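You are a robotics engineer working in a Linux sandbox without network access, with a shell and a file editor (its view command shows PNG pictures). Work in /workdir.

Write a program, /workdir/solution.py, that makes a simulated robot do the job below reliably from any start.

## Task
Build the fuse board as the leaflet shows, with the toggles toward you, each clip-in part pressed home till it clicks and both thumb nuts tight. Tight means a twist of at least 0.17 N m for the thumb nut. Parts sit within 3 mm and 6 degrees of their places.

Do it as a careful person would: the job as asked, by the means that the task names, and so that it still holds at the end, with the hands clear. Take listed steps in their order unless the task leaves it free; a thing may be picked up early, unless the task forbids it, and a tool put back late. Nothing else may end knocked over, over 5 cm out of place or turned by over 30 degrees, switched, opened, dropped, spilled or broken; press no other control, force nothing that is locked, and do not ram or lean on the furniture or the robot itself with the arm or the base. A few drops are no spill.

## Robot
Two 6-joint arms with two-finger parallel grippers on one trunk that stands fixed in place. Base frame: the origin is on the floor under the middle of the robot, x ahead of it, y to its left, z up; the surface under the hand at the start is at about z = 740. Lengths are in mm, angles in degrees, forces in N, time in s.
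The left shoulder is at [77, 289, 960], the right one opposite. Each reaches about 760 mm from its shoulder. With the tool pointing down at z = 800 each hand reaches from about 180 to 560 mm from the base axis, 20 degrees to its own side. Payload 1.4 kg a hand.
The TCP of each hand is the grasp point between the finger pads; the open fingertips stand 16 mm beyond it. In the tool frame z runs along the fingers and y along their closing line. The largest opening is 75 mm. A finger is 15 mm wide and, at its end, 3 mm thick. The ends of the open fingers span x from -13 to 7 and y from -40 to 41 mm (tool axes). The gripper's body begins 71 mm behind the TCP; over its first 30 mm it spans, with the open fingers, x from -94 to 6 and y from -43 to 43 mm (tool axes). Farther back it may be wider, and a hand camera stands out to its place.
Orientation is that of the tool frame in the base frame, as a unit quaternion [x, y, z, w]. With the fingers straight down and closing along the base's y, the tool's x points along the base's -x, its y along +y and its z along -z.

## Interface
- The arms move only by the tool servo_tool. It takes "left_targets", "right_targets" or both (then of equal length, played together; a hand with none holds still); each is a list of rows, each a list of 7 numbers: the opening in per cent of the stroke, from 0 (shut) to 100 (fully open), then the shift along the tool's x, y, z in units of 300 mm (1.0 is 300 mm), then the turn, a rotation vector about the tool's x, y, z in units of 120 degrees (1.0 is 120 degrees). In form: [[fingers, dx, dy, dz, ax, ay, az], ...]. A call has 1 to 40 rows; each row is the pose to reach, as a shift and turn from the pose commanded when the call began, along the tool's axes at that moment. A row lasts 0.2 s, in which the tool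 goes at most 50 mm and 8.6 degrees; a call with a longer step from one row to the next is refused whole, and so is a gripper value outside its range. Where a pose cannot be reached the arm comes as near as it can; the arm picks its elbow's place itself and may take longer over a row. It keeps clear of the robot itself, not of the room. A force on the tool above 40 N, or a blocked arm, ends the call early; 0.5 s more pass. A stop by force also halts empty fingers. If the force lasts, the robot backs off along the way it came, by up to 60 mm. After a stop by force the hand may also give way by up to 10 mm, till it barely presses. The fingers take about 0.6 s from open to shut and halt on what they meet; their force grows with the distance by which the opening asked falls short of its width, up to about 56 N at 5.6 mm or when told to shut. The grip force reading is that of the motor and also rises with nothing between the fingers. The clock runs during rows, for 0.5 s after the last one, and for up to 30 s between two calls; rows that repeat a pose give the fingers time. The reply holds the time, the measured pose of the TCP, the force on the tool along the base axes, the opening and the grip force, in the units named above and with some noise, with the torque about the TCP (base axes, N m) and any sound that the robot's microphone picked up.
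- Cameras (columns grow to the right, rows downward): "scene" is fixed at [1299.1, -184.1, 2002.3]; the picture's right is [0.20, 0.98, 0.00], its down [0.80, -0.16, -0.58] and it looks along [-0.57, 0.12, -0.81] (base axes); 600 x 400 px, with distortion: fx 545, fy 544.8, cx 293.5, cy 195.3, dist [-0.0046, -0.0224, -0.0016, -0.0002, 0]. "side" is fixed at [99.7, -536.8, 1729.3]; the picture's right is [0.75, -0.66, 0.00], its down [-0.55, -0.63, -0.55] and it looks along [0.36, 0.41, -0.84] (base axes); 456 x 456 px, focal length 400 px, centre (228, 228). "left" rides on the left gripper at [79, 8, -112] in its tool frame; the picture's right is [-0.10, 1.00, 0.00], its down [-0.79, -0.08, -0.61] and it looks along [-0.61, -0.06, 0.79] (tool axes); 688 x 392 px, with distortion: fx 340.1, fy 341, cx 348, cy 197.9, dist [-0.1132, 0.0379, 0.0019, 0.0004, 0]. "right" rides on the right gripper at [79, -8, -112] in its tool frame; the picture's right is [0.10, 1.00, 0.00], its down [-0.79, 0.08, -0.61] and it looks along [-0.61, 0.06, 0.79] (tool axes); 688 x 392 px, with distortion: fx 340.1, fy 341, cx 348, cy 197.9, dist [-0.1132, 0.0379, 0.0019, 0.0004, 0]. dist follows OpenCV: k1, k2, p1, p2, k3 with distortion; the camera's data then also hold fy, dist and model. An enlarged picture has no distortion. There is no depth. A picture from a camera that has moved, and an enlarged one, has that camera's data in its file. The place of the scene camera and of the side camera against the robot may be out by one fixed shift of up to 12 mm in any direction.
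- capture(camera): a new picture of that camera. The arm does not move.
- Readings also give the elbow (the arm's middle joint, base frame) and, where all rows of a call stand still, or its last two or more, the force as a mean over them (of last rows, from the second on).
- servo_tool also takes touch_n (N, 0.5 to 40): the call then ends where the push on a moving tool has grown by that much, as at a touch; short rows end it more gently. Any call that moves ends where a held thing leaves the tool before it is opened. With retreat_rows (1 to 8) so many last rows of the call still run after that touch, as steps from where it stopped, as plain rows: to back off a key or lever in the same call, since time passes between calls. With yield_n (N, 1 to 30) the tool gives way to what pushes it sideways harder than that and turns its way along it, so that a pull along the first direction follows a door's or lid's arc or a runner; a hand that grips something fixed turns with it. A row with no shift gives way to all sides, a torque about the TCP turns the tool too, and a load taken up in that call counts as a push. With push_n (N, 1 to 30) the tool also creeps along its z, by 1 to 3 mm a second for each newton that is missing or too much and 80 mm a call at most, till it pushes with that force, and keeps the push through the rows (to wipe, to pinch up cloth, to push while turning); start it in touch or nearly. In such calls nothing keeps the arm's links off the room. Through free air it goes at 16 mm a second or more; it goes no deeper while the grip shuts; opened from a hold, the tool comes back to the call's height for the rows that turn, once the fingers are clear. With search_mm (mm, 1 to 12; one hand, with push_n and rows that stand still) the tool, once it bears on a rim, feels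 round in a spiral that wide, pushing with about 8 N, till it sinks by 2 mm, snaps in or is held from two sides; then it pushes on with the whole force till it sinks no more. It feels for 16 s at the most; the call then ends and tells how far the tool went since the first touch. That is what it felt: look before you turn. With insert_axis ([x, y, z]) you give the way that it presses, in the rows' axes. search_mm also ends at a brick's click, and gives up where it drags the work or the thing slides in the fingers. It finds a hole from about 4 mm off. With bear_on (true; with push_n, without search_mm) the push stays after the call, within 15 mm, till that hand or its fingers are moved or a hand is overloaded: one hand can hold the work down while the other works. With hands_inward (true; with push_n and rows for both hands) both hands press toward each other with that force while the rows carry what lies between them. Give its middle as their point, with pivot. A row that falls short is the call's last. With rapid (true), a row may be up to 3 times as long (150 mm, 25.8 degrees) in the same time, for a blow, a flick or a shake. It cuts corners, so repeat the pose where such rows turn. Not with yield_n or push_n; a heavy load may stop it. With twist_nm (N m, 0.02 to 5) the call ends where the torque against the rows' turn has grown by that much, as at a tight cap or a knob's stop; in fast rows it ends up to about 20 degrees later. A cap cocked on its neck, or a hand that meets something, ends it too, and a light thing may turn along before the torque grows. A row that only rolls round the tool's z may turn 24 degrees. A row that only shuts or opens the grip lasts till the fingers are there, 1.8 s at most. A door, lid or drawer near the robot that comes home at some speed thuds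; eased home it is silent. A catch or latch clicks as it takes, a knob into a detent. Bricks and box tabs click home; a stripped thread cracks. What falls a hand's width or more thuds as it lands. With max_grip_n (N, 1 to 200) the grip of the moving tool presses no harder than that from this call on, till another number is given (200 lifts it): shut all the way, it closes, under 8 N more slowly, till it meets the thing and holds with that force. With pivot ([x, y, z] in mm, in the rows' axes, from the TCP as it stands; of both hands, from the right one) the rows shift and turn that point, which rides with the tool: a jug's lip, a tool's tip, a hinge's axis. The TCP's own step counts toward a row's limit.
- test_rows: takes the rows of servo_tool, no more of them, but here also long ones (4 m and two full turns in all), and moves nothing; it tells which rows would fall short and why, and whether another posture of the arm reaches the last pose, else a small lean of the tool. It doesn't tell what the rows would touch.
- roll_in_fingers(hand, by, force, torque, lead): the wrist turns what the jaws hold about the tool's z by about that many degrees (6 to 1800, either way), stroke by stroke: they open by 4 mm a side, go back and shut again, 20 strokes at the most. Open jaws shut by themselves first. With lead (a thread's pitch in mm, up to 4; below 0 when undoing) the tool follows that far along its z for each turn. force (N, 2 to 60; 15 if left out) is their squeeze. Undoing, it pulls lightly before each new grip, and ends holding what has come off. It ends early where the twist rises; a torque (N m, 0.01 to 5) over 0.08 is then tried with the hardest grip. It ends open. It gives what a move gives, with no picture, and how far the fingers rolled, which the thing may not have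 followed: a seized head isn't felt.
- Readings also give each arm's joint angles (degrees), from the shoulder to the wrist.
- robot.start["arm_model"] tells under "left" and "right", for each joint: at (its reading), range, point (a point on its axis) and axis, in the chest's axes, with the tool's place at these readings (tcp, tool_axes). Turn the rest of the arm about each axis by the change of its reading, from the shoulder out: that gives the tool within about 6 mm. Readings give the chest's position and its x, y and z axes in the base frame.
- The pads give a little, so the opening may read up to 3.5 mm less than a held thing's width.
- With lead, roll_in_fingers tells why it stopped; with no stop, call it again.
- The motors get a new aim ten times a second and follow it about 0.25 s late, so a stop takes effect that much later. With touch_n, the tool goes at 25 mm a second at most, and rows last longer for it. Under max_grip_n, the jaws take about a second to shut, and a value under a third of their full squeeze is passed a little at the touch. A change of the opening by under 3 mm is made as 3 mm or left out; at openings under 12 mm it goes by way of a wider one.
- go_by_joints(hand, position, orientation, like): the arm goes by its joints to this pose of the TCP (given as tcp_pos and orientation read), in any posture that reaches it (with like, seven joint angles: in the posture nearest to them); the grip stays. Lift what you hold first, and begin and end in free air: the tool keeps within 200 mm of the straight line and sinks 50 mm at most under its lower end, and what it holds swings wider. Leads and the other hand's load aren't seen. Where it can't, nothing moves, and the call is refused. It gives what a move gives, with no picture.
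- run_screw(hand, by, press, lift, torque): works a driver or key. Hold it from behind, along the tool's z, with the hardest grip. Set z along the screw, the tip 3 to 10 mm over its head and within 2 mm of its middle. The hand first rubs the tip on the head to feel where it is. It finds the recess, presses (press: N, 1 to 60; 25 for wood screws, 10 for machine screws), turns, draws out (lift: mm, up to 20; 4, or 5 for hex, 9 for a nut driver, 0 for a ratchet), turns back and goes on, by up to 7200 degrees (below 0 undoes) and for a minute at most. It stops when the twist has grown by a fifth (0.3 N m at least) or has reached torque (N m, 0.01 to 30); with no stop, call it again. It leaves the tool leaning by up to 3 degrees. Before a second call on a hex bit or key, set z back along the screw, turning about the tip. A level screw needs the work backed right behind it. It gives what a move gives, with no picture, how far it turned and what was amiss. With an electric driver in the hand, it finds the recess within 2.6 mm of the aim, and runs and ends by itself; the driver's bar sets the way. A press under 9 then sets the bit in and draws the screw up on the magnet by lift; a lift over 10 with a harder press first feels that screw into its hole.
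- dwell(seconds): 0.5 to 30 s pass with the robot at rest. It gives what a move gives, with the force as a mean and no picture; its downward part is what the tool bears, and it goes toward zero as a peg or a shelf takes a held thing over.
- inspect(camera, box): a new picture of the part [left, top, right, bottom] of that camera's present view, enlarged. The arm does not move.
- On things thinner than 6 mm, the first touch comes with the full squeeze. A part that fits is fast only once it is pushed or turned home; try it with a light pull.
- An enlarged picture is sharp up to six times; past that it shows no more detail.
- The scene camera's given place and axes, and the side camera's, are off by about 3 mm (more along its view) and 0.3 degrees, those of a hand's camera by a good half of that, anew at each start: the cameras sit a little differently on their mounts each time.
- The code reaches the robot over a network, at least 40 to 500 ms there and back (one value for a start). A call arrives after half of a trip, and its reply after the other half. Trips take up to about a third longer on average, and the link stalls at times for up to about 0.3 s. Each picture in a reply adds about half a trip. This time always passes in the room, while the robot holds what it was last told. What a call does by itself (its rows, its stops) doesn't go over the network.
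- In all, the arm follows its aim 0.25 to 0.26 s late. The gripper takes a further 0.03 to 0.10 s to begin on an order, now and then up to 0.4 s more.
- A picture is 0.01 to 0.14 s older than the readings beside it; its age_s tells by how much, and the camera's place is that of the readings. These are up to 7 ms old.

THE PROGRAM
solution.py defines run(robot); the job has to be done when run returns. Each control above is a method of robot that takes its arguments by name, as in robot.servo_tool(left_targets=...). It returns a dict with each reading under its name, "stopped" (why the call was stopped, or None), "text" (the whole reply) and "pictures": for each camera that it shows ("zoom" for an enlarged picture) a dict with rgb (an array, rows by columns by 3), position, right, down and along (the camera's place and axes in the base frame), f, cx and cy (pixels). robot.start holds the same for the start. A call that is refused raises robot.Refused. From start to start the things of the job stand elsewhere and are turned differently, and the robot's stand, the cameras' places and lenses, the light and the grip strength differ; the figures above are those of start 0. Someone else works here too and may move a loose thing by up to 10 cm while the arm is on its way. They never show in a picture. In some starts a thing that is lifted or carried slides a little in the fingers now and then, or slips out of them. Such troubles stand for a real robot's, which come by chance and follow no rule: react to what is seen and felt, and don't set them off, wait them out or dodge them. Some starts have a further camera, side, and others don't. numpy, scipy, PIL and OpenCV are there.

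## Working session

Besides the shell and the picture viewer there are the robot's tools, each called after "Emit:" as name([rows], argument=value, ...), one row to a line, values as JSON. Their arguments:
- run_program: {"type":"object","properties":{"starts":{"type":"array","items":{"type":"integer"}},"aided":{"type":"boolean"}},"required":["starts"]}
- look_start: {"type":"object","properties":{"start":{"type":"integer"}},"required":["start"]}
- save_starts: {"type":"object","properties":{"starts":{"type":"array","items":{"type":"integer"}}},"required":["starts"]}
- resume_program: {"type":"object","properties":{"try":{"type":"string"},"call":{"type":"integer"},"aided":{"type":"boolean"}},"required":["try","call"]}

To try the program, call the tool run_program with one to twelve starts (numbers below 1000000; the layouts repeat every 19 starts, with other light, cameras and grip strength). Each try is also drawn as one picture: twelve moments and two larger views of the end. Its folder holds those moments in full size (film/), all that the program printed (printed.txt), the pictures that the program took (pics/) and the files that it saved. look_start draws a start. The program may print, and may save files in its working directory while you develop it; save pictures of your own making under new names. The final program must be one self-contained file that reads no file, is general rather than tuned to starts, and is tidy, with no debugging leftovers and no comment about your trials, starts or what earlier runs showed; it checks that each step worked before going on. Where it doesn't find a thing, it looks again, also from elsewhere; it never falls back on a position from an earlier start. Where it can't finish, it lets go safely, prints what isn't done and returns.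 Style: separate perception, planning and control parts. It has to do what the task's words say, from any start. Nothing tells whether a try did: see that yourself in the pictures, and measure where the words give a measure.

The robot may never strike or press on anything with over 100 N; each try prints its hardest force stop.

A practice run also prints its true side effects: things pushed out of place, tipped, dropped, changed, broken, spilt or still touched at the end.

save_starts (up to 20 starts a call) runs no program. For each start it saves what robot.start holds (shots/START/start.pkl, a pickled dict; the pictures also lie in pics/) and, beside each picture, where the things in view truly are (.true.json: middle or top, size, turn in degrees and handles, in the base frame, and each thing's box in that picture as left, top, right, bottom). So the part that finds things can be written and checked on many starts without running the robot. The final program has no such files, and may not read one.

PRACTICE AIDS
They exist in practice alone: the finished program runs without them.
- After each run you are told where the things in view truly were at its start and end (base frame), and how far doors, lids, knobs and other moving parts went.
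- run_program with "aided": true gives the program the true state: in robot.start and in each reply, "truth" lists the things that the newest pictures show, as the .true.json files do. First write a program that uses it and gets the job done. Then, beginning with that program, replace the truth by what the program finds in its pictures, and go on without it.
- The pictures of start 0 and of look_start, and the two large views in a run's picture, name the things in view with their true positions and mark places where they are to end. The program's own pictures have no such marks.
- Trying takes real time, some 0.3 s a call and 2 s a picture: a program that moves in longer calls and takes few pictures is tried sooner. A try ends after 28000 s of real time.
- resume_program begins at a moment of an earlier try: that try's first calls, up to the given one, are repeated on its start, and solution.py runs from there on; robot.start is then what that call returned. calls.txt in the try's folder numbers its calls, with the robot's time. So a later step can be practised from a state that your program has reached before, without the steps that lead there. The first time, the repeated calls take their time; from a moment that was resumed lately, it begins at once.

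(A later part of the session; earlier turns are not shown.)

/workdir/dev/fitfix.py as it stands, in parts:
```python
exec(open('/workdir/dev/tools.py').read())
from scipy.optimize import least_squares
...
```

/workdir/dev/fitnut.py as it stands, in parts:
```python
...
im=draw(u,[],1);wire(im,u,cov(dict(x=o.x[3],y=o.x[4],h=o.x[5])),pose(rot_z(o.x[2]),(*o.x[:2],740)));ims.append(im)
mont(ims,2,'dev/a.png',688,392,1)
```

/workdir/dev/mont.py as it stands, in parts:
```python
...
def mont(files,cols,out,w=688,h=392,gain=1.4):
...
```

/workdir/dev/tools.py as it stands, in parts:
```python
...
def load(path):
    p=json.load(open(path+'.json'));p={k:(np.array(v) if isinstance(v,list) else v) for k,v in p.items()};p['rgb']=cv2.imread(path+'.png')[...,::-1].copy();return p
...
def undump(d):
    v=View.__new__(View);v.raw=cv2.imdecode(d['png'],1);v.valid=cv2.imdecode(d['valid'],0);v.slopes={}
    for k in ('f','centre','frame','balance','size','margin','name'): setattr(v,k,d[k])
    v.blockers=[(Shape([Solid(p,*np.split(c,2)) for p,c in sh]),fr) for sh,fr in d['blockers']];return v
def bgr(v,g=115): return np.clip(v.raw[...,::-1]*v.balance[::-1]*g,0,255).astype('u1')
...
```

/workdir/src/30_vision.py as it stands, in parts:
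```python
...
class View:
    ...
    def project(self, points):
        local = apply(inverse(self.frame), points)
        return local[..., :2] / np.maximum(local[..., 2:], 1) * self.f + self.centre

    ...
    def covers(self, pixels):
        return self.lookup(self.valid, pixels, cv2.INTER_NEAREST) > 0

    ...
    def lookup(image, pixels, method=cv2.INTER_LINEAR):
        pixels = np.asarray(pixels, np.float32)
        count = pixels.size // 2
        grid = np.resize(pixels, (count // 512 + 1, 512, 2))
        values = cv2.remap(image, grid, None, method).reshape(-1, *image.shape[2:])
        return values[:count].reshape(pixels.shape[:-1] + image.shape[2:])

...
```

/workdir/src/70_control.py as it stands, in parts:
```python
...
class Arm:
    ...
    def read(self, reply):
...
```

Emit:
run_program(starts=[0,3,4,7,8,9,10,14,15,17], aided=true)

```text
start 0: the program ran to its end; ended at 154 s after 84 calls; force stops 0; side effects: none; picture: runs/012_start0/film.png
truly, at the start (base frame, mm): fuse board hood middle [681.0, 383.0, 772.0], turned -62.0 degrees; red toggle main switch middle [704.0, -395.0, 758.0], turned 148.0 degrees; blue toggle safety switch middle [370.0, -521.0, 758.0], turned -96.0 degrees; green toggle breaker middle [506.0, -345.0, 776.0], turned -84.0 degrees; orange toggle breaker middle [446.0, -208.0, 776.0], turned -77.0 degrees; black toggle breaker middle [481.0, -397.0, 776.0], turned -81.0 degrees; black toggle breaker middle [588.0, -390.0, 776.0], turned -90.0 degrees; purple toggle breaker middle [438.0, -269.0, 776.0], turned -67.0 degrees; yellow toggle breaker middle [462.0, -446.0, 776.0], turned -97.0 degrees; end stop middle [600.0, -248.0, 745.0], turned -64.0 degrees; end stop middle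 [532.0, -199.0, 745.0], turned 172.0 degrees; blue terminal bar middle [273.0, -298.0, 747.0], turned -94.0 degrees; green terminal bar middle [338.0, -160.0, 747.0], turned -74.0 degrees; cable grommet middle [292.0, 272.0, 752.0], turned 15.0 degrees; cable grommet middle [250.0, 376.0, 752.0], turned 55.0 degrees; cable grommet middle [357.0, 4.0, 752.0], turned 35.0 degrees
truly, at the end (base frame, mm): fuse board hood middle [681.0, 383.0, 772.0], turned -62.0 degrees; red toggle main switch middle [704.0, -395.0, 758.0], turned 148.0 degrees; blue toggle safety switch middle [370.0, -521.0, 758.0], turned -96.0 degrees; green toggle breaker middle [506.0, -345.0, 776.0], turned -84.0 degrees; orange toggle breaker middle [446.0, -208.0, 776.0], turned -77.0 degrees; black toggle breaker middle [481.0, -397.0, 776.0], turned -81.0 degrees; black toggle breaker middle [588.0, -390.0, 776.0], turned -90.0 degrees; purple toggle breaker middle [438.0, -269.0, 776.0], turned -67.0 degrees; yellow toggle breaker middle [462.0, -446.0, 776.0], turned -97.0 degrees; end stop middle [600.0, -248.0, 745.0], turned -64.0 degrees; end stop middle [532.0, -199.0, 745.0], turned 172.0 degrees; blue terminal bar middle [273.0, -298.0, 747.0], turned -94.0 degrees; green terminal bar middle [338.0, -160.0, 747.0], turned -74.0 degrees; cable grommet middle [292.0, 272.0, 752.0], turned 15.0 degrees; cable grommet middle [250.0, 376.0, 752.0], turned 55.0 degrees; cable grommet middle [357.0, 4.0, 752.0], turned 35.0 degrees

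start 3: the program ran to its end; ended at 154 s after 80 calls; force stops 0; side effects: none; picture: runs/012_start3/film.png
truly, at the start (base frame, mm): fuse board hood middle [667.0, 325.0, 772.0], turned -90.0 degrees; red toggle main switch middle [776.0, -394.0, 758.0], turned 87.0 degrees; blue toggle safety switch middle [343.0, -337.0, 758.0], turned 36.0 degrees; green toggle breaker middle [466.0, -349.0, 776.0], turned -111.0 degrees; orange toggle breaker middle [546.0, -256.0, 776.0], turned -98.0 degrees; black toggle breaker middle [569.0, -346.0, 776.0], turned -85.0 degrees; black toggle breaker middle [670.0, -294.0, 776.0], turned -96.0 degrees; purple toggle breaker middle [426.0, -254.0, 776.0], turned -88.0 degrees; yellow toggle breaker middle [671.0, -418.0, 776.0], turned -59.0 degrees; end stop middle [407.0, -187.0, 745.0], turned 137.0 degrees; end stop middle [338.0, -80.0, 745.0], turned -32.0 degrees; blue terminal bar middle [558.0, -191.0, 747.0], turned 41.0 degrees; green terminal bar middle [351.0, -438.0, 747.0], turned -12.0 degrees; cable grommet middle [328.0, 17.0, 752.0], turned 27.0 degrees; cable grommet middle [374.0, 121.0, 752.0], turned -37.0 degrees; cable grommet middle [696.0, 119.0, 752.0], turned -158.0 degrees
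truly, at the end (base frame, mm): fuse board hood middle [667.0, 325.0, 772.0], turned -90.0 degrees; red toggle main switch middle [776.0, -394.0, 758.0], turned 87.0 degrees; blue toggle safety switch middle [343.0, -337.0, 758.0], turned 36.0 degrees; green toggle breaker middle [466.0, -349.0, 776.0], turned -111.0 degrees; orange toggle breaker middle [546.0, -256.0, 776.0], turned -98.0 degrees; black toggle breaker middle [569.0, -346.0, 776.0], turned -85.0 degrees; black toggle breaker middle [670.0, -294.0, 776.0], turned -96.0 degrees; purple toggle breaker middle [426.0, -254.0, 776.0], turned -88.0 degrees; yellow toggle breaker middle [671.0, -418.0, 776.0], turned -59.0 degrees; end stop middle [407.0, -187.0, 745.0], turned 137.0 degrees; end stop middle [338.0, -80.0, 745.0], turned -32.0 degrees; blue terminal bar middle [558.0, -191.0, 747.0], turned 41.0 degrees; green terminal bar middle [351.0, -438.0, 747.0], turned -12.0 degrees; cable grommet middle [328.0, 17.0, 752.0], turned 27.0 degrees; cable grommet middle [374.0, 121.0, 752.0], turned -37.0 degrees; cable grommet middle [696.0, 119.0, 752.0], turned -158.0 degrees

start 4: the program ran to its end; ended at 157 s after 83 calls; force stops 0; side effects: none; picture: runs/012_start4/film.png
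truly, at the start (base frame, mm): fuse board hood middle [749.0, 315.0, 772.0], turned 33.0 degrees; red toggle main switch middle [641.0, -168.0, 758.0], turned 17.0 degrees; blue toggle safety switch middle [656.0, -294.0, 776.0], turned -61.0 degrees; green toggle breaker middle [370.0, -322.0, 776.0], turned -86.0 degrees; orange toggle breaker middle [518.0, -306.0, 776.0], turned -87.0 degrees; black toggle breaker middle [460.0, -485.0, 776.0], turned -95.0 degrees; black toggle breaker middle [491.0, -410.0, 776.0], turned -60.0 degrees; purple toggle breaker middle [481.0, -348.0, 776.0], turned -90.0 degrees; yellow toggle breaker middle [724.0, -485.0, 776.0], turned -123.0 degrees; end stop middle [318.0, -55.0, 745.0], turned 178.0 degrees; end stop middle [624.0, -52.0, 745.0], turned 48.0 degrees; blue terminal bar middle [296.0, -142.0, 747.0], turned -12.0 degrees; green terminal bar middle [316.0, -429.0, 747.0], turned -92.0 degrees; cable grommet middle [289.0, 126.0, 752.0], turned -5.0 degrees; cable grommet middle [516.0, 171.0, 752.0], turned 49.0 degrees; cable grommet middle [444.0, 123.0, 752.0], turned -22.0 degrees
truly, at the end (base frame, mm): fuse board hood middle [749.0, 315.0, 772.0], turned 33.0 degrees; red toggle main switch middle [641.0, -168.0, 758.0], turned 17.0 degrees; blue toggle safety switch middle [656.0, -294.0, 776.0], turned -61.0 degrees; green toggle breaker middle [370.0, -322.0, 776.0], turned -86.0 degrees; orange toggle breaker middle [518.0, -306.0, 776.0], turned -87.0 degrees; black toggle breaker middle [460.0, -485.0, 776.0], turned -95.0 degrees; black toggle breaker middle [491.0, -410.0, 776.0], turned -60.0 degrees; purple toggle breaker middle [481.0, -348.0, 776.0], turned -90.0 degrees; yellow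 toggle breaker middle [724.0, -485.0, 776.0], turned -123.0 degrees; end stop middle [318.0, -55.0, 745.0], turned 178.0 degrees; end stop middle [624.0, -52.0, 745.0], turned 48.0 degrees; blue terminal bar middle [296.0, -142.0, 747.0], turned -12.0 degrees; green terminal bar middle [316.0, -429.0, 747.0], turned -92.0 degrees; cable grommet middle [289.0, 126.0, 752.0], turned -5.0 degrees; cable grommet middle [516.0, 171.0, 752.0], turned 49.0 degrees; cable grommet middle [444.0, 123.0, 752.0], turned -22.0 degrees

start 7: the program ran to its end; ended at 176 s after 83 calls; force stops 0; side effects: none; picture: runs/012_start7/film.png
truly, at the start (base frame, mm): fuse board hood middle [774.0, 390.0, 772.0], turned -105.0 degrees; red toggle main switch middle [377.0, 34.0, 776.0], turned 142.0 degrees; blue toggle safety switch middle [650.0, -202.0, 758.0], turned 125.0 degrees; green toggle breaker middle [541.0, -288.0, 776.0], turned -87.0 degrees; orange toggle breaker middle [489.0, -150.0, 776.0], turned -105.0 degrees; black toggle breaker middle [499.0, -352.0, 776.0], turned -98.0 degrees; black toggle breaker middle [653.0, -336.0, 776.0], turned -81.0 degrees; purple toggle breaker middle [458.0, -201.0, 776.0], turned -100.0 degrees; yellow toggle breaker middle [720.0, -418.0, 776.0], turned -74.0 degrees; end stop middle [419.0, -270.0, 745.0], turned -91.0 degrees; end stop middle [721.0, -31.0, 745.0], turned 151.0 degrees; blue terminal bar middle [255.0, -187.0, 747.0], turned 124.0 degrees; green terminal bar middle [271.0, -381.0, 747.0], turned 71.0 degrees; cable grommet middle [336.0, 257.0, 752.0], turned 137.0 degrees; cable grommet middle [425.0, 366.0, 752.0], turned 44.0 degrees; cable grommet middle [584.0,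 530.0, 752.0], turned -144.0 degrees
truly, at the end (base frame, mm): fuse board hood middle [774.0, 390.0, 772.0], turned -105.0 degrees; red toggle main switch middle [377.0, 34.0, 776.0], turned 142.0 degrees; blue toggle safety switch middle [650.0, -202.0, 758.0], turned 125.0 degrees; green toggle breaker middle [541.0, -288.0, 776.0], turned -87.0 degrees; orange toggle breaker middle [489.0, -150.0, 776.0], turned -105.0 degrees; black toggle breaker middle [499.0, -352.0, 776.0], turned -98.0 degrees; black toggle breaker middle [653.0, -336.0, 776.0], turned -81.0 degrees; purple toggle breaker middle [458.0, -201.0, 776.0], turned -100.0 degrees; yellow toggle breaker middle [720.0, -418.0, 776.0], turned -74.0 degrees; end stop middle [419.0, -270.0, 745.0], turned -91.0 degrees; end stop middle [721.0, -31.0, 745.0], turned 151.0 degrees; blue terminal bar middle [255.0, -187.0, 747.0], turned 124.0 degrees; green terminal bar middle [271.0, -381.0, 747.0], turned 71.0 degrees; cable grommet middle [336.0, 257.0, 752.0], turned 137.0 degrees; cable grommet middle [425.0, 366.0, 752.0], turned 44.0 degrees; cable grommet middle [584.0, 530.0, 752.0], turned -144.0 degrees

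start 8: the program ran to its end; ended at 168 s after 79 calls; force stops 0; side effects: none; picture: runs/012_start8/film.png
truly, at the start (base frame, mm): fuse board hood middle [652.0, 327.0, 772.0], turned -1.0 degrees; red toggle main switch middle [465.0, -506.0, 758.0], turned 31.0 degrees; blue toggle safety switch middle [665.0, -64.0, 758.0], turned -51.0 degrees; green toggle breaker middle [396.0, -361.0, 776.0], turned -75.0 degrees; orange toggle breaker middle [449.0, -265.0, 776.0], turned -91.0 degrees; black toggle breaker middle [409.0, -417.0, 776.0], turned -83.0 degrees; black toggle breaker middle [542.0, -411.0, 776.0], turned -89.0 degrees; purple toggle breaker middle [582.0, -184.0, 776.0], turned -71.0 degrees; yellow toggle breaker middle [637.0, -457.0, 776.0], turned -95.0 degrees; end stop middle [311.0, -130.0, 745.0], turned 28.0 degrees; end stop middle [658.0, 78.0, 745.0], turned -82.0 degrees; blue terminal bar middle [677.0, -180.0, 747.0], turned 64.0 degrees; green terminal bar middle [534.0, -293.0, 747.0], turned -92.0 degrees; cable grommet middle [275.0, 441.0, 752.0], turned 49.0 degrees; cable grommet middle [235.0, 382.0, 752.0], turned 122.0 degrees; cable grommet middle [374.0, 366.0, 752.0], turned -137.0 degrees
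truly, at the end (base frame, mm): fuse board hood middle [652.0, 327.0, 772.0], turned -1.0 degrees; red toggle main switch middle [465.0, -506.0, 758.0], turned 31.0 degrees; blue toggle safety switch middle [665.0, -64.0, 758.0], turned -51.0 degrees; green toggle breaker middle [396.0, -361.0, 776.0], turned -75.0 degrees; orange toggle breaker middle [449.0, -265.0, 776.0], turned -91.0 degrees; black toggle breaker middle [409.0, -417.0, 776.0], turned -83.0 degrees; black toggle breaker middle [542.0, -411.0, 776.0], turned -89.0 degrees; purple toggle breaker middle [582.0, -184.0, 776.0], turned -71.0 degrees; yellow toggle breaker middle [637.0, -457.0, 776.0], turned -95.0 degrees; end stop middle [311.0, -130.0, 745.0], turned 28.0 degrees; end stop middle [658.0, 78.0, 745.0], turned -82.0 degrees; blue terminal bar middle [677.0, -180.0, 747.0], turned 64.0 degrees; green terminal bar middle [534.0, -293.0, 747.0], turned -92.0 degrees; cable grommet middle [275.0, 441.0, 752.0], turned 49.0 degrees; cable grommet middle [235.0, 382.0, 752.0], turned 122.0 degrees; cable grommet middle [374.0, 366.0, 752.0], turned -137.0 degrees

start 9: the program ran to its end; ended at 139 s after 80 calls; force stops 0; side effects: none; picture: runs/012_start9/film.png
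truly, at the start (base frame, mm): fuse board hood middle [767.0, 414.0, 772.0], turned 86.0 degrees; red toggle main switch middle [797.0, -389.0, 758.0], turned -46.0 degrees; blue toggle safety switch middle [422.0, -165.0, 758.0], turned 156.0 degrees; green toggle breaker middle [495.0, -314.0, 776.0], turned -88.0 degrees; orange toggle breaker middle [546.0, -200.0, 776.0], turned -114.0 degrees; black toggle breaker middle [533.0, -385.0, 776.0], turned -80.0 degrees; black toggle breaker middle [669.0, -276.0, 776.0], turned -77.0 degrees; purple toggle breaker middle [502.0, -279.0, 776.0], turned -89.0 degrees; yellow toggle breaker middle [663.0, -403.0, 776.0], turned -96.0 degrees; end stop middle [684.0, -206.0, 745.0], turned 171.0 degrees; end stop middle [290.0, -90.0, 745.0], turned -156.0 degrees; blue terminal bar middle [323.0, 44.0, 747.0], turned 68.0 degrees; green terminal bar middle [400.0, -332.0, 747.0], turned -60.0 degrees; cable grommet middle [317.0, 353.0, 752.0], turned 129.0 degrees; cable grommet middle [254.0, 242.0, 752.0], turned 130.0 degrees; cable grommet middle [680.0, 76.0, 752.0], turned 49.0 degrees
truly, at the end (base frame, mm): fuse board hood middle [767.0, 414.0, 772.0], turned 86.0 degrees; red toggle main switch middle [797.0, -389.0, 758.0], turned -46.0 degrees; blue toggle safety switch middle [422.0, -165.0, 758.0], turned 156.0 degrees; green toggle breaker middle [495.0, -314.0, 776.0], turned -88.0 degrees; orange toggle breaker middle [546.0, -200.0, 776.0], turned -114.0 degrees; black toggle breaker middle [533.0, -385.0, 776.0], turned -80.0 degrees; black toggle breaker middle [669.0, -276.0, 776.0], turned -77.0 degrees; purple toggle breaker middle [502.0, -279.0, 776.0], turned -89.0 degrees; yellow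 toggle breaker middle [663.0, -403.0, 776.0], turned -96.0 degrees; end stop middle [684.0, -206.0, 745.0], turned 171.0 degrees; end stop middle [290.0, -90.0, 745.0], turned -156.0 degrees; blue terminal bar middle [323.0, 44.0, 747.0], turned 68.0 degrees; green terminal bar middle [400.0, -332.0, 747.0], turned -60.0 degrees; cable grommet middle [317.0, 353.0, 752.0], turned 129.0 degrees; cable grommet middle [254.0, 242.0, 752.0], turned 130.0 degrees; cable grommet middle [680.0, 76.0, 752.0], turned 49.0 degrees

start 10: the program ran to its end; ended at 149 s after 82 calls; force stops 0; side effects: none; picture: runs/012_start10/film.png
truly, at the start (base frame, mm): fuse board hood middle [732.0, 245.0, 772.0], turned 132.0 degrees; red toggle main switch middle [671.0, -318.0, 758.0], turned -27.0 degrees; blue toggle safety switch middle [736.0, -559.0, 758.0], turned 67.0 degrees; green toggle breaker middle [371.0, -462.0, 776.0], turned -55.0 degrees; orange toggle breaker middle [358.0, -365.0, 776.0], turned -89.0 degrees; black toggle breaker middle [453.0, -527.0, 776.0], turned -86.0 degrees; black toggle breaker middle [502.0, -468.0, 776.0], turned -105.0 degrees; purple toggle breaker middle [455.0, -326.0, 776.0], turned -97.0 degrees; yellow toggle breaker middle [619.0, -548.0, 776.0], turned -78.0 degrees; end stop middle [635.0, -204.0, 745.0], turned 71.0 degrees; end stop middle [595.0, -436.0, 745.0], turned 76.0 degrees; blue terminal bar middle [305.0, -131.0, 747.0], turned -171.0 degrees; green terminal bar middle [310.0, -547.0, 747.0], turned 13.0 degrees; cable grommet middle [628.0, -32.0, 752.0], turned -1.0 degrees; cable grommet middle [249.0, -61.0, 752.0], turned -88.0 degrees; cable grommet middle [474.0,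 179.0, 752.0], turned -150.0 degrees
truly, at the end (base frame, mm): fuse board hood middle [732.0, 245.0, 772.0], turned 132.0 degrees; red toggle main switch middle [671.0, -318.0, 758.0], turned -27.0 degrees; blue toggle safety switch middle [736.0, -559.0, 758.0], turned 67.0 degrees; green toggle breaker middle [371.0, -462.0, 776.0], turned -55.0 degrees; orange toggle breaker middle [358.0, -365.0, 776.0], turned -89.0 degrees; black toggle breaker middle [453.0, -527.0, 776.0], turned -86.0 degrees; black toggle breaker middle [502.0, -468.0, 776.0], turned -105.0 degrees; purple toggle breaker middle [455.0, -326.0, 776.0], turned -97.0 degrees; yellow toggle breaker middle [619.0, -548.0, 776.0], turned -78.0 degrees; end stop middle [635.0, -204.0, 745.0], turned 71.0 degrees; end stop middle [595.0, -436.0, 745.0], turned 76.0 degrees; blue terminal bar middle [305.0, -131.0, 747.0], turned -171.0 degrees; green terminal bar middle [310.0, -547.0, 747.0], turned 13.0 degrees; cable grommet middle [628.0, -32.0, 752.0], turned -1.0 degrees; cable grommet middle [249.0, -61.0, 752.0], turned -88.0 degrees; cable grommet middle [474.0, 179.0, 752.0], turned -150.0 degrees

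start 14: the program ran to its end; ended at 159 s after 82 calls; force stops 0; side effects: none; picture: runs/012_start14/film.png
truly, at the start (base frame, mm): fuse board hood middle [671.0, 312.0, 772.0], turned -10.0 degrees; red toggle main switch middle [580.0, -283.0, 758.0], turned -88.0 degrees; blue toggle safety switch middle [420.0, -555.0, 758.0], turned -53.0 degrees; green toggle breaker middle [502.0, -398.0, 776.0], turned -97.0 degrees; orange toggle breaker middle [521.0, -212.0, 776.0], turned -89.0 degrees; black toggle breaker middle [484.0, -441.0, 776.0], turned -93.0 degrees; black toggle breaker middle [604.0, -434.0, 776.0], turned -100.0 degrees; purple toggle breaker middle [470.0, -290.0, 776.0], turned -117.0 degrees; yellow toggle breaker middle [577.0, -492.0, 776.0], turned -85.0 degrees; end stop middle [301.0, -432.0, 745.0], turned 59.0 degrees; end stop middle [317.0, -139.0, 745.0], turned -136.0 degrees; blue terminal bar middle [803.0, -370.0, 747.0], turned 140.0 degrees; green terminal bar middle [387.0, -292.0, 747.0], turned -95.0 degrees; cable grommet middle [399.0, 303.0, 752.0], turned 0.0 degrees; cable grommet middle [436.0, 412.0, 752.0], turned -1.0 degrees; cable grommet middle [274.0, 302.0, 752.0], turned 154.0 degrees
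truly, at the end (base frame, mm): fuse board hood middle [671.0, 312.0, 772.0], turned -10.0 degrees; red toggle main switch middle [580.0, -283.0, 758.0], turned -88.0 degrees; blue toggle safety switch middle [420.0, -555.0, 758.0], turned -53.0 degrees; green toggle breaker middle [502.0, -398.0, 776.0], turned -97.0 degrees; orange toggle breaker middle [521.0, -212.0, 776.0], turned -89.0 degrees; black toggle breaker middle [484.0, -441.0, 776.0], turned -93.0 degrees; black toggle breaker middle [604.0, -434.0, 776.0], turned -100.0 degrees; purple toggle breaker middle [470.0, -290.0, 776.0], turned -117.0 degrees; yellow toggle breaker middle [577.0, -492.0, 776.0], turned -85.0 degrees; end stop middle [301.0, -432.0, 745.0], turned 59.0 degrees; end stop middle [317.0, -139.0, 745.0], turned -136.0 degrees; blue terminal bar middle [803.0, -370.0, 747.0], turned 140.0 degrees; green terminal bar middle [387.0, -292.0, 747.0], turned -95.0 degrees; cable grommet middle [399.0, 303.0, 752.0], turned 0.0 degrees; cable grommet middle [436.0, 412.0, 752.0], turned -1.0 degrees; cable grommet middle [274.0, 302.0, 752.0], turned 154.0 degrees

start 15: the program ran to its end; ended at 149 s after 83 calls; force stops 0; side effects: none; picture: runs/012_start15/film.png
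truly, at the start (base frame, mm): fuse board hood middle [693.0, 321.0, 772.0], turned -71.0 degrees; red toggle main switch middle [438.0, -563.0, 758.0], turned -69.0 degrees; blue toggle safety switch middle [295.0, -403.0, 758.0], turned -110.0 degrees; green toggle breaker middle [574.0, -342.0, 776.0], turned -106.0 degrees; orange toggle breaker middle [549.0, -284.0, 776.0], turned -85.0 degrees; black toggle breaker middle [446.0, -441.0, 776.0], turned -105.0 degrees; black toggle breaker middle [681.0, -368.0, 776.0], turned -100.0 degrees; purple toggle breaker middle [447.0, -319.0, 776.0], turned -81.0 degrees; yellow toggle breaker middle [590.0, -488.0, 776.0], turned -85.0 degrees; end stop middle [357.0, -223.0, 745.0], turned -28.0 degrees; end stop middle [262.0, -300.0, 745.0], turned -68.0 degrees; blue terminal bar middle [330.0, -146.0, 747.0], turned -159.0 degrees; green terminal bar middle [785.0, -429.0, 747.0], turned 15.0 degrees; cable grommet middle [625.0, 59.0, 752.0], turned 144.0 degrees; cable grommet middle [241.0, 291.0, 752.0], turned -160.0 degrees; cable grommet middle [224.0, 431.0, 752.0], turned -155.0 degrees
truly, at the end (base frame, mm): fuse board hood middle [693.0, 321.0, 772.0], turned -71.0 degrees; red toggle main switch middle [438.0, -563.0, 758.0], turned -69.0 degrees; blue toggle safety switch middle [295.0, -403.0, 758.0], turned -110.0 degrees; green toggle breaker middle [574.0, -342.0, 776.0], turned -106.0 degrees; orange toggle breaker middle [549.0, -284.0, 776.0], turned -85.0 degrees; black toggle breaker middle [446.0, -441.0, 776.0], turned -105.0 degrees; black toggle breaker middle [681.0, -368.0, 776.0], turned -100.0 degrees; purple toggle breaker middle [447.0, -319.0, 776.0], turned -81.0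 degrees; yellow toggle breaker middle [590.0, -488.0, 776.0], turned -85.0 degrees; end stop middle [357.0, -223.0, 745.0], turned -28.0 degrees; end stop middle [262.0, -300.0, 745.0], turned -68.0 degrees; blue terminal bar middle [330.0, -146.0, 747.0], turned -159.0 degrees; green terminal bar middle [785.0, -429.0, 747.0], turned 15.0 degrees; cable grommet middle [625.0, 59.0, 752.0], turned 144.0 degrees; cable grommet middle [241.0, 291.0, 752.0], turned -160.0 degrees; cable grommet middle [224.0, 431.0, 752.0], turned -155.0 degrees

start 17: the program ran to its end; ended at 166 s after 83 calls; force stops 0; side effects: none; picture: runs/012_start17/film.png
truly, at the start (base frame, mm): fuse board hood middle [713.0, 416.0, 772.0], turned -47.0 degrees; red toggle main switch middle [754.0, -282.0, 758.0], turned -89.0 degrees; blue toggle safety switch middle [325.0, -321.0, 758.0], turned -89.0 degrees; green toggle breaker middle [572.0, -287.0, 776.0], turned -113.0 degrees; orange toggle breaker middle [497.0, -132.0, 776.0], turned -77.0 degrees; black toggle breaker middle [454.0, -345.0, 776.0], turned -82.0 degrees; black toggle breaker middle [560.0, -359.0, 776.0], turned -90.0 degrees; purple toggle breaker middle [426.0, -234.0, 776.0], turned -70.0 degrees; yellow toggle breaker middle [596.0, -435.0, 776.0], turned -96.0 degrees; end stop middle [315.0, -96.0, 745.0], turned 179.0 degrees; end stop middle [583.0, -151.0, 745.0], turned -93.0 degrees; blue terminal bar middle [485.0, -455.0, 747.0], turned -52.0 degrees; green terminal bar middle [550.0, -211.0, 747.0], turned 13.0 degrees; cable grommet middle [645.0, -16.0, 752.0], turned -96.0 degrees; cable grommet middle [578.0, 216.0, 752.0], turned -96.0 degrees; cable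 grommet middle [462.0, 450.0, 752.0], turned 40.0 degrees
truly, at the end (base frame, mm): fuse board hood middle [713.0, 416.0, 772.0], turned -47.0 degrees; red toggle main switch middle [754.0, -282.0, 758.0], turned -89.0 degrees; blue toggle safety switch middle [325.0, -321.0, 758.0], turned -89.0 degrees; green toggle breaker middle [572.0, -287.0, 776.0], turned -113.0 degrees; orange toggle breaker middle [497.0, -132.0, 776.0], turned -77.0 degrees; black toggle breaker middle [454.0, -345.0, 776.0], turned -82.0 degrees; black toggle breaker middle [560.0, -359.0, 776.0], turned -90.0 degrees; purple toggle breaker middle [426.0, -234.0, 776.0], turned -70.0 degrees; yellow toggle breaker middle [596.0, -435.0, 776.0], turned -96.0 degrees; end stop middle [315.0, -96.0, 745.0], turned 179.0 degrees; end stop middle [583.0, -151.0, 745.0], turned -93.0 degrees; blue terminal bar middle [485.0, -455.0, 747.0], turned -52.0 degrees; green terminal bar middle [550.0, -211.0, 747.0], turned 13.0 degrees; cable grommet middle [645.0, -16.0, 752.0], turned -96.0 degrees; cable grommet middle [578.0, 216.0, 752.0], turned -96.0 degrees; cable grommet middle [462.0, 450.0, 752.0], turned 40.0 degrees
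```

```bash
cd /workdir; for d in runs/012_*; do echo $d $(grep -c '^sight' $d/dbg.txt) $(grep -c '^no sight' $d/dbg.txt) $(grep '^board' $d/dbg.txt | cut -c1-100| tr -s ' '); done; cat > /tmp/t.py <<'E'
exec(open('/workdir/dev/tools.py').read())
ims=[]
xs,ys=np.meshgrid(np.arange(1000,150,-2.),np.arange(700,-700,-2.),indexing='ij');P=np.stack([xs,ys,0*xs+740],-1)
for d in ['011_start1']+['012_start%d'%s for s in (0,3,4,7,8,9,10,14,15,17)]:
    L=pickle.load(open(f'runs/{d}/log.pkl','rb'))
    V=[undump(e[1]) for e in L if e[0]=='survey' and e[1]['name']=='scene']
    im=np.zeros(xs.shape+(3,),'u1')
    for v in V[::-1]:
        px=v.project(P.reshape(-1,3)).reshape(xs.shape+(2,));ok=v.covers(px);im[ok]=v.lookup(bgr(v),px)[ok]
    cv2.putText(im,d,(5,20),0,.7,(0,255,255),2);ims.append(im)
mont(ims,3,'dev/a.png',660,400,1)
E
python3 /tmp/t.py
```

```text
runs/012_start0 12 0 board 0.6028306361693319 [481.9 -5. 742.7] board [476.4 -10.1 739.2] -90.78227959107821 [array([-6.4, -0.4, -3. , -0.2, 0.1, -0.9]), array([-1
runs/012_start10 12 0 board 0.6891211611573511 [ 489.5 -105.2 740.3] board [ 484.9 -102.2 738.8] -90.334431737801 [array([-0.6, 1.1, -2.8, -0. , 0. , -0. ]), array([-
runs/012_start14 12 0 board 0.5811063161633373 [478.3 -60.1 746.6] board [488. -51.5 739.3] -90.16702464839157 [array([ 11. , 7.5, -11.6, -0. , -0.3, -0.2]), arr
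runs/012_start15 12 0 board 0.6256040187451319 [479.4 -43.2 739.4] board [471. -41.7 739.9] -89.35814412426053 [array([-7.8, -1.1, -1.2, -0.1, -0.1, 0.3]), array([-9
runs/012_start17 12 0 board 0.6164263255705116 [488.9 45.9 742.7] board [486. 53.8 739. ] -89.78313753516588 [array([-1.5, 5.7, -3.3, 0.1, -0. , 0.3]), array([-4
runs/012_start3 12 0 board 0.5312714041912375 [544.7 12.5 742.3] board [532.4 13.8 739.6] -88.43348953218211 [array([ -7.6, -15.2, -5.2, -0.2, -0.3, 1.5]), arr
runs/012_start4 12 0 board 0.5908473650293805 [489.7 -47.6 741.4] board [487.5 -49.7 738.8] -90.3969941154642 [array([-3. , -0.1, 0.2, -0.1, 0.1, -0.3]), array([ 1.
runs/012_start7 12 0 board 0.5670282852611299 [538. 41.5 741.7] board [529.1 56.9 739.5] -89.23014362257561 [array([-7.2, 8.4, -4.8, 0.2, 0.1, 0.5]), array([ 4
runs/012_start8 12 0 board 0.5425385176287292 [484.3 -0.4 741.1] board [486. -5.9 739.5] -90.90767520447918 [array([-1.4, -0.4, -1.2, -0. , 0.1, -0.7]), array([ 3
runs/012_start9 12 0 board 0.5971597625987124 [538.2 51.5 742.4] board [545.9 44.6 739.2] -90.74862338740255 [array([ 8.6, -3.5, -3.3, -0.2, -0.1, -0.6]), array([ 1
```

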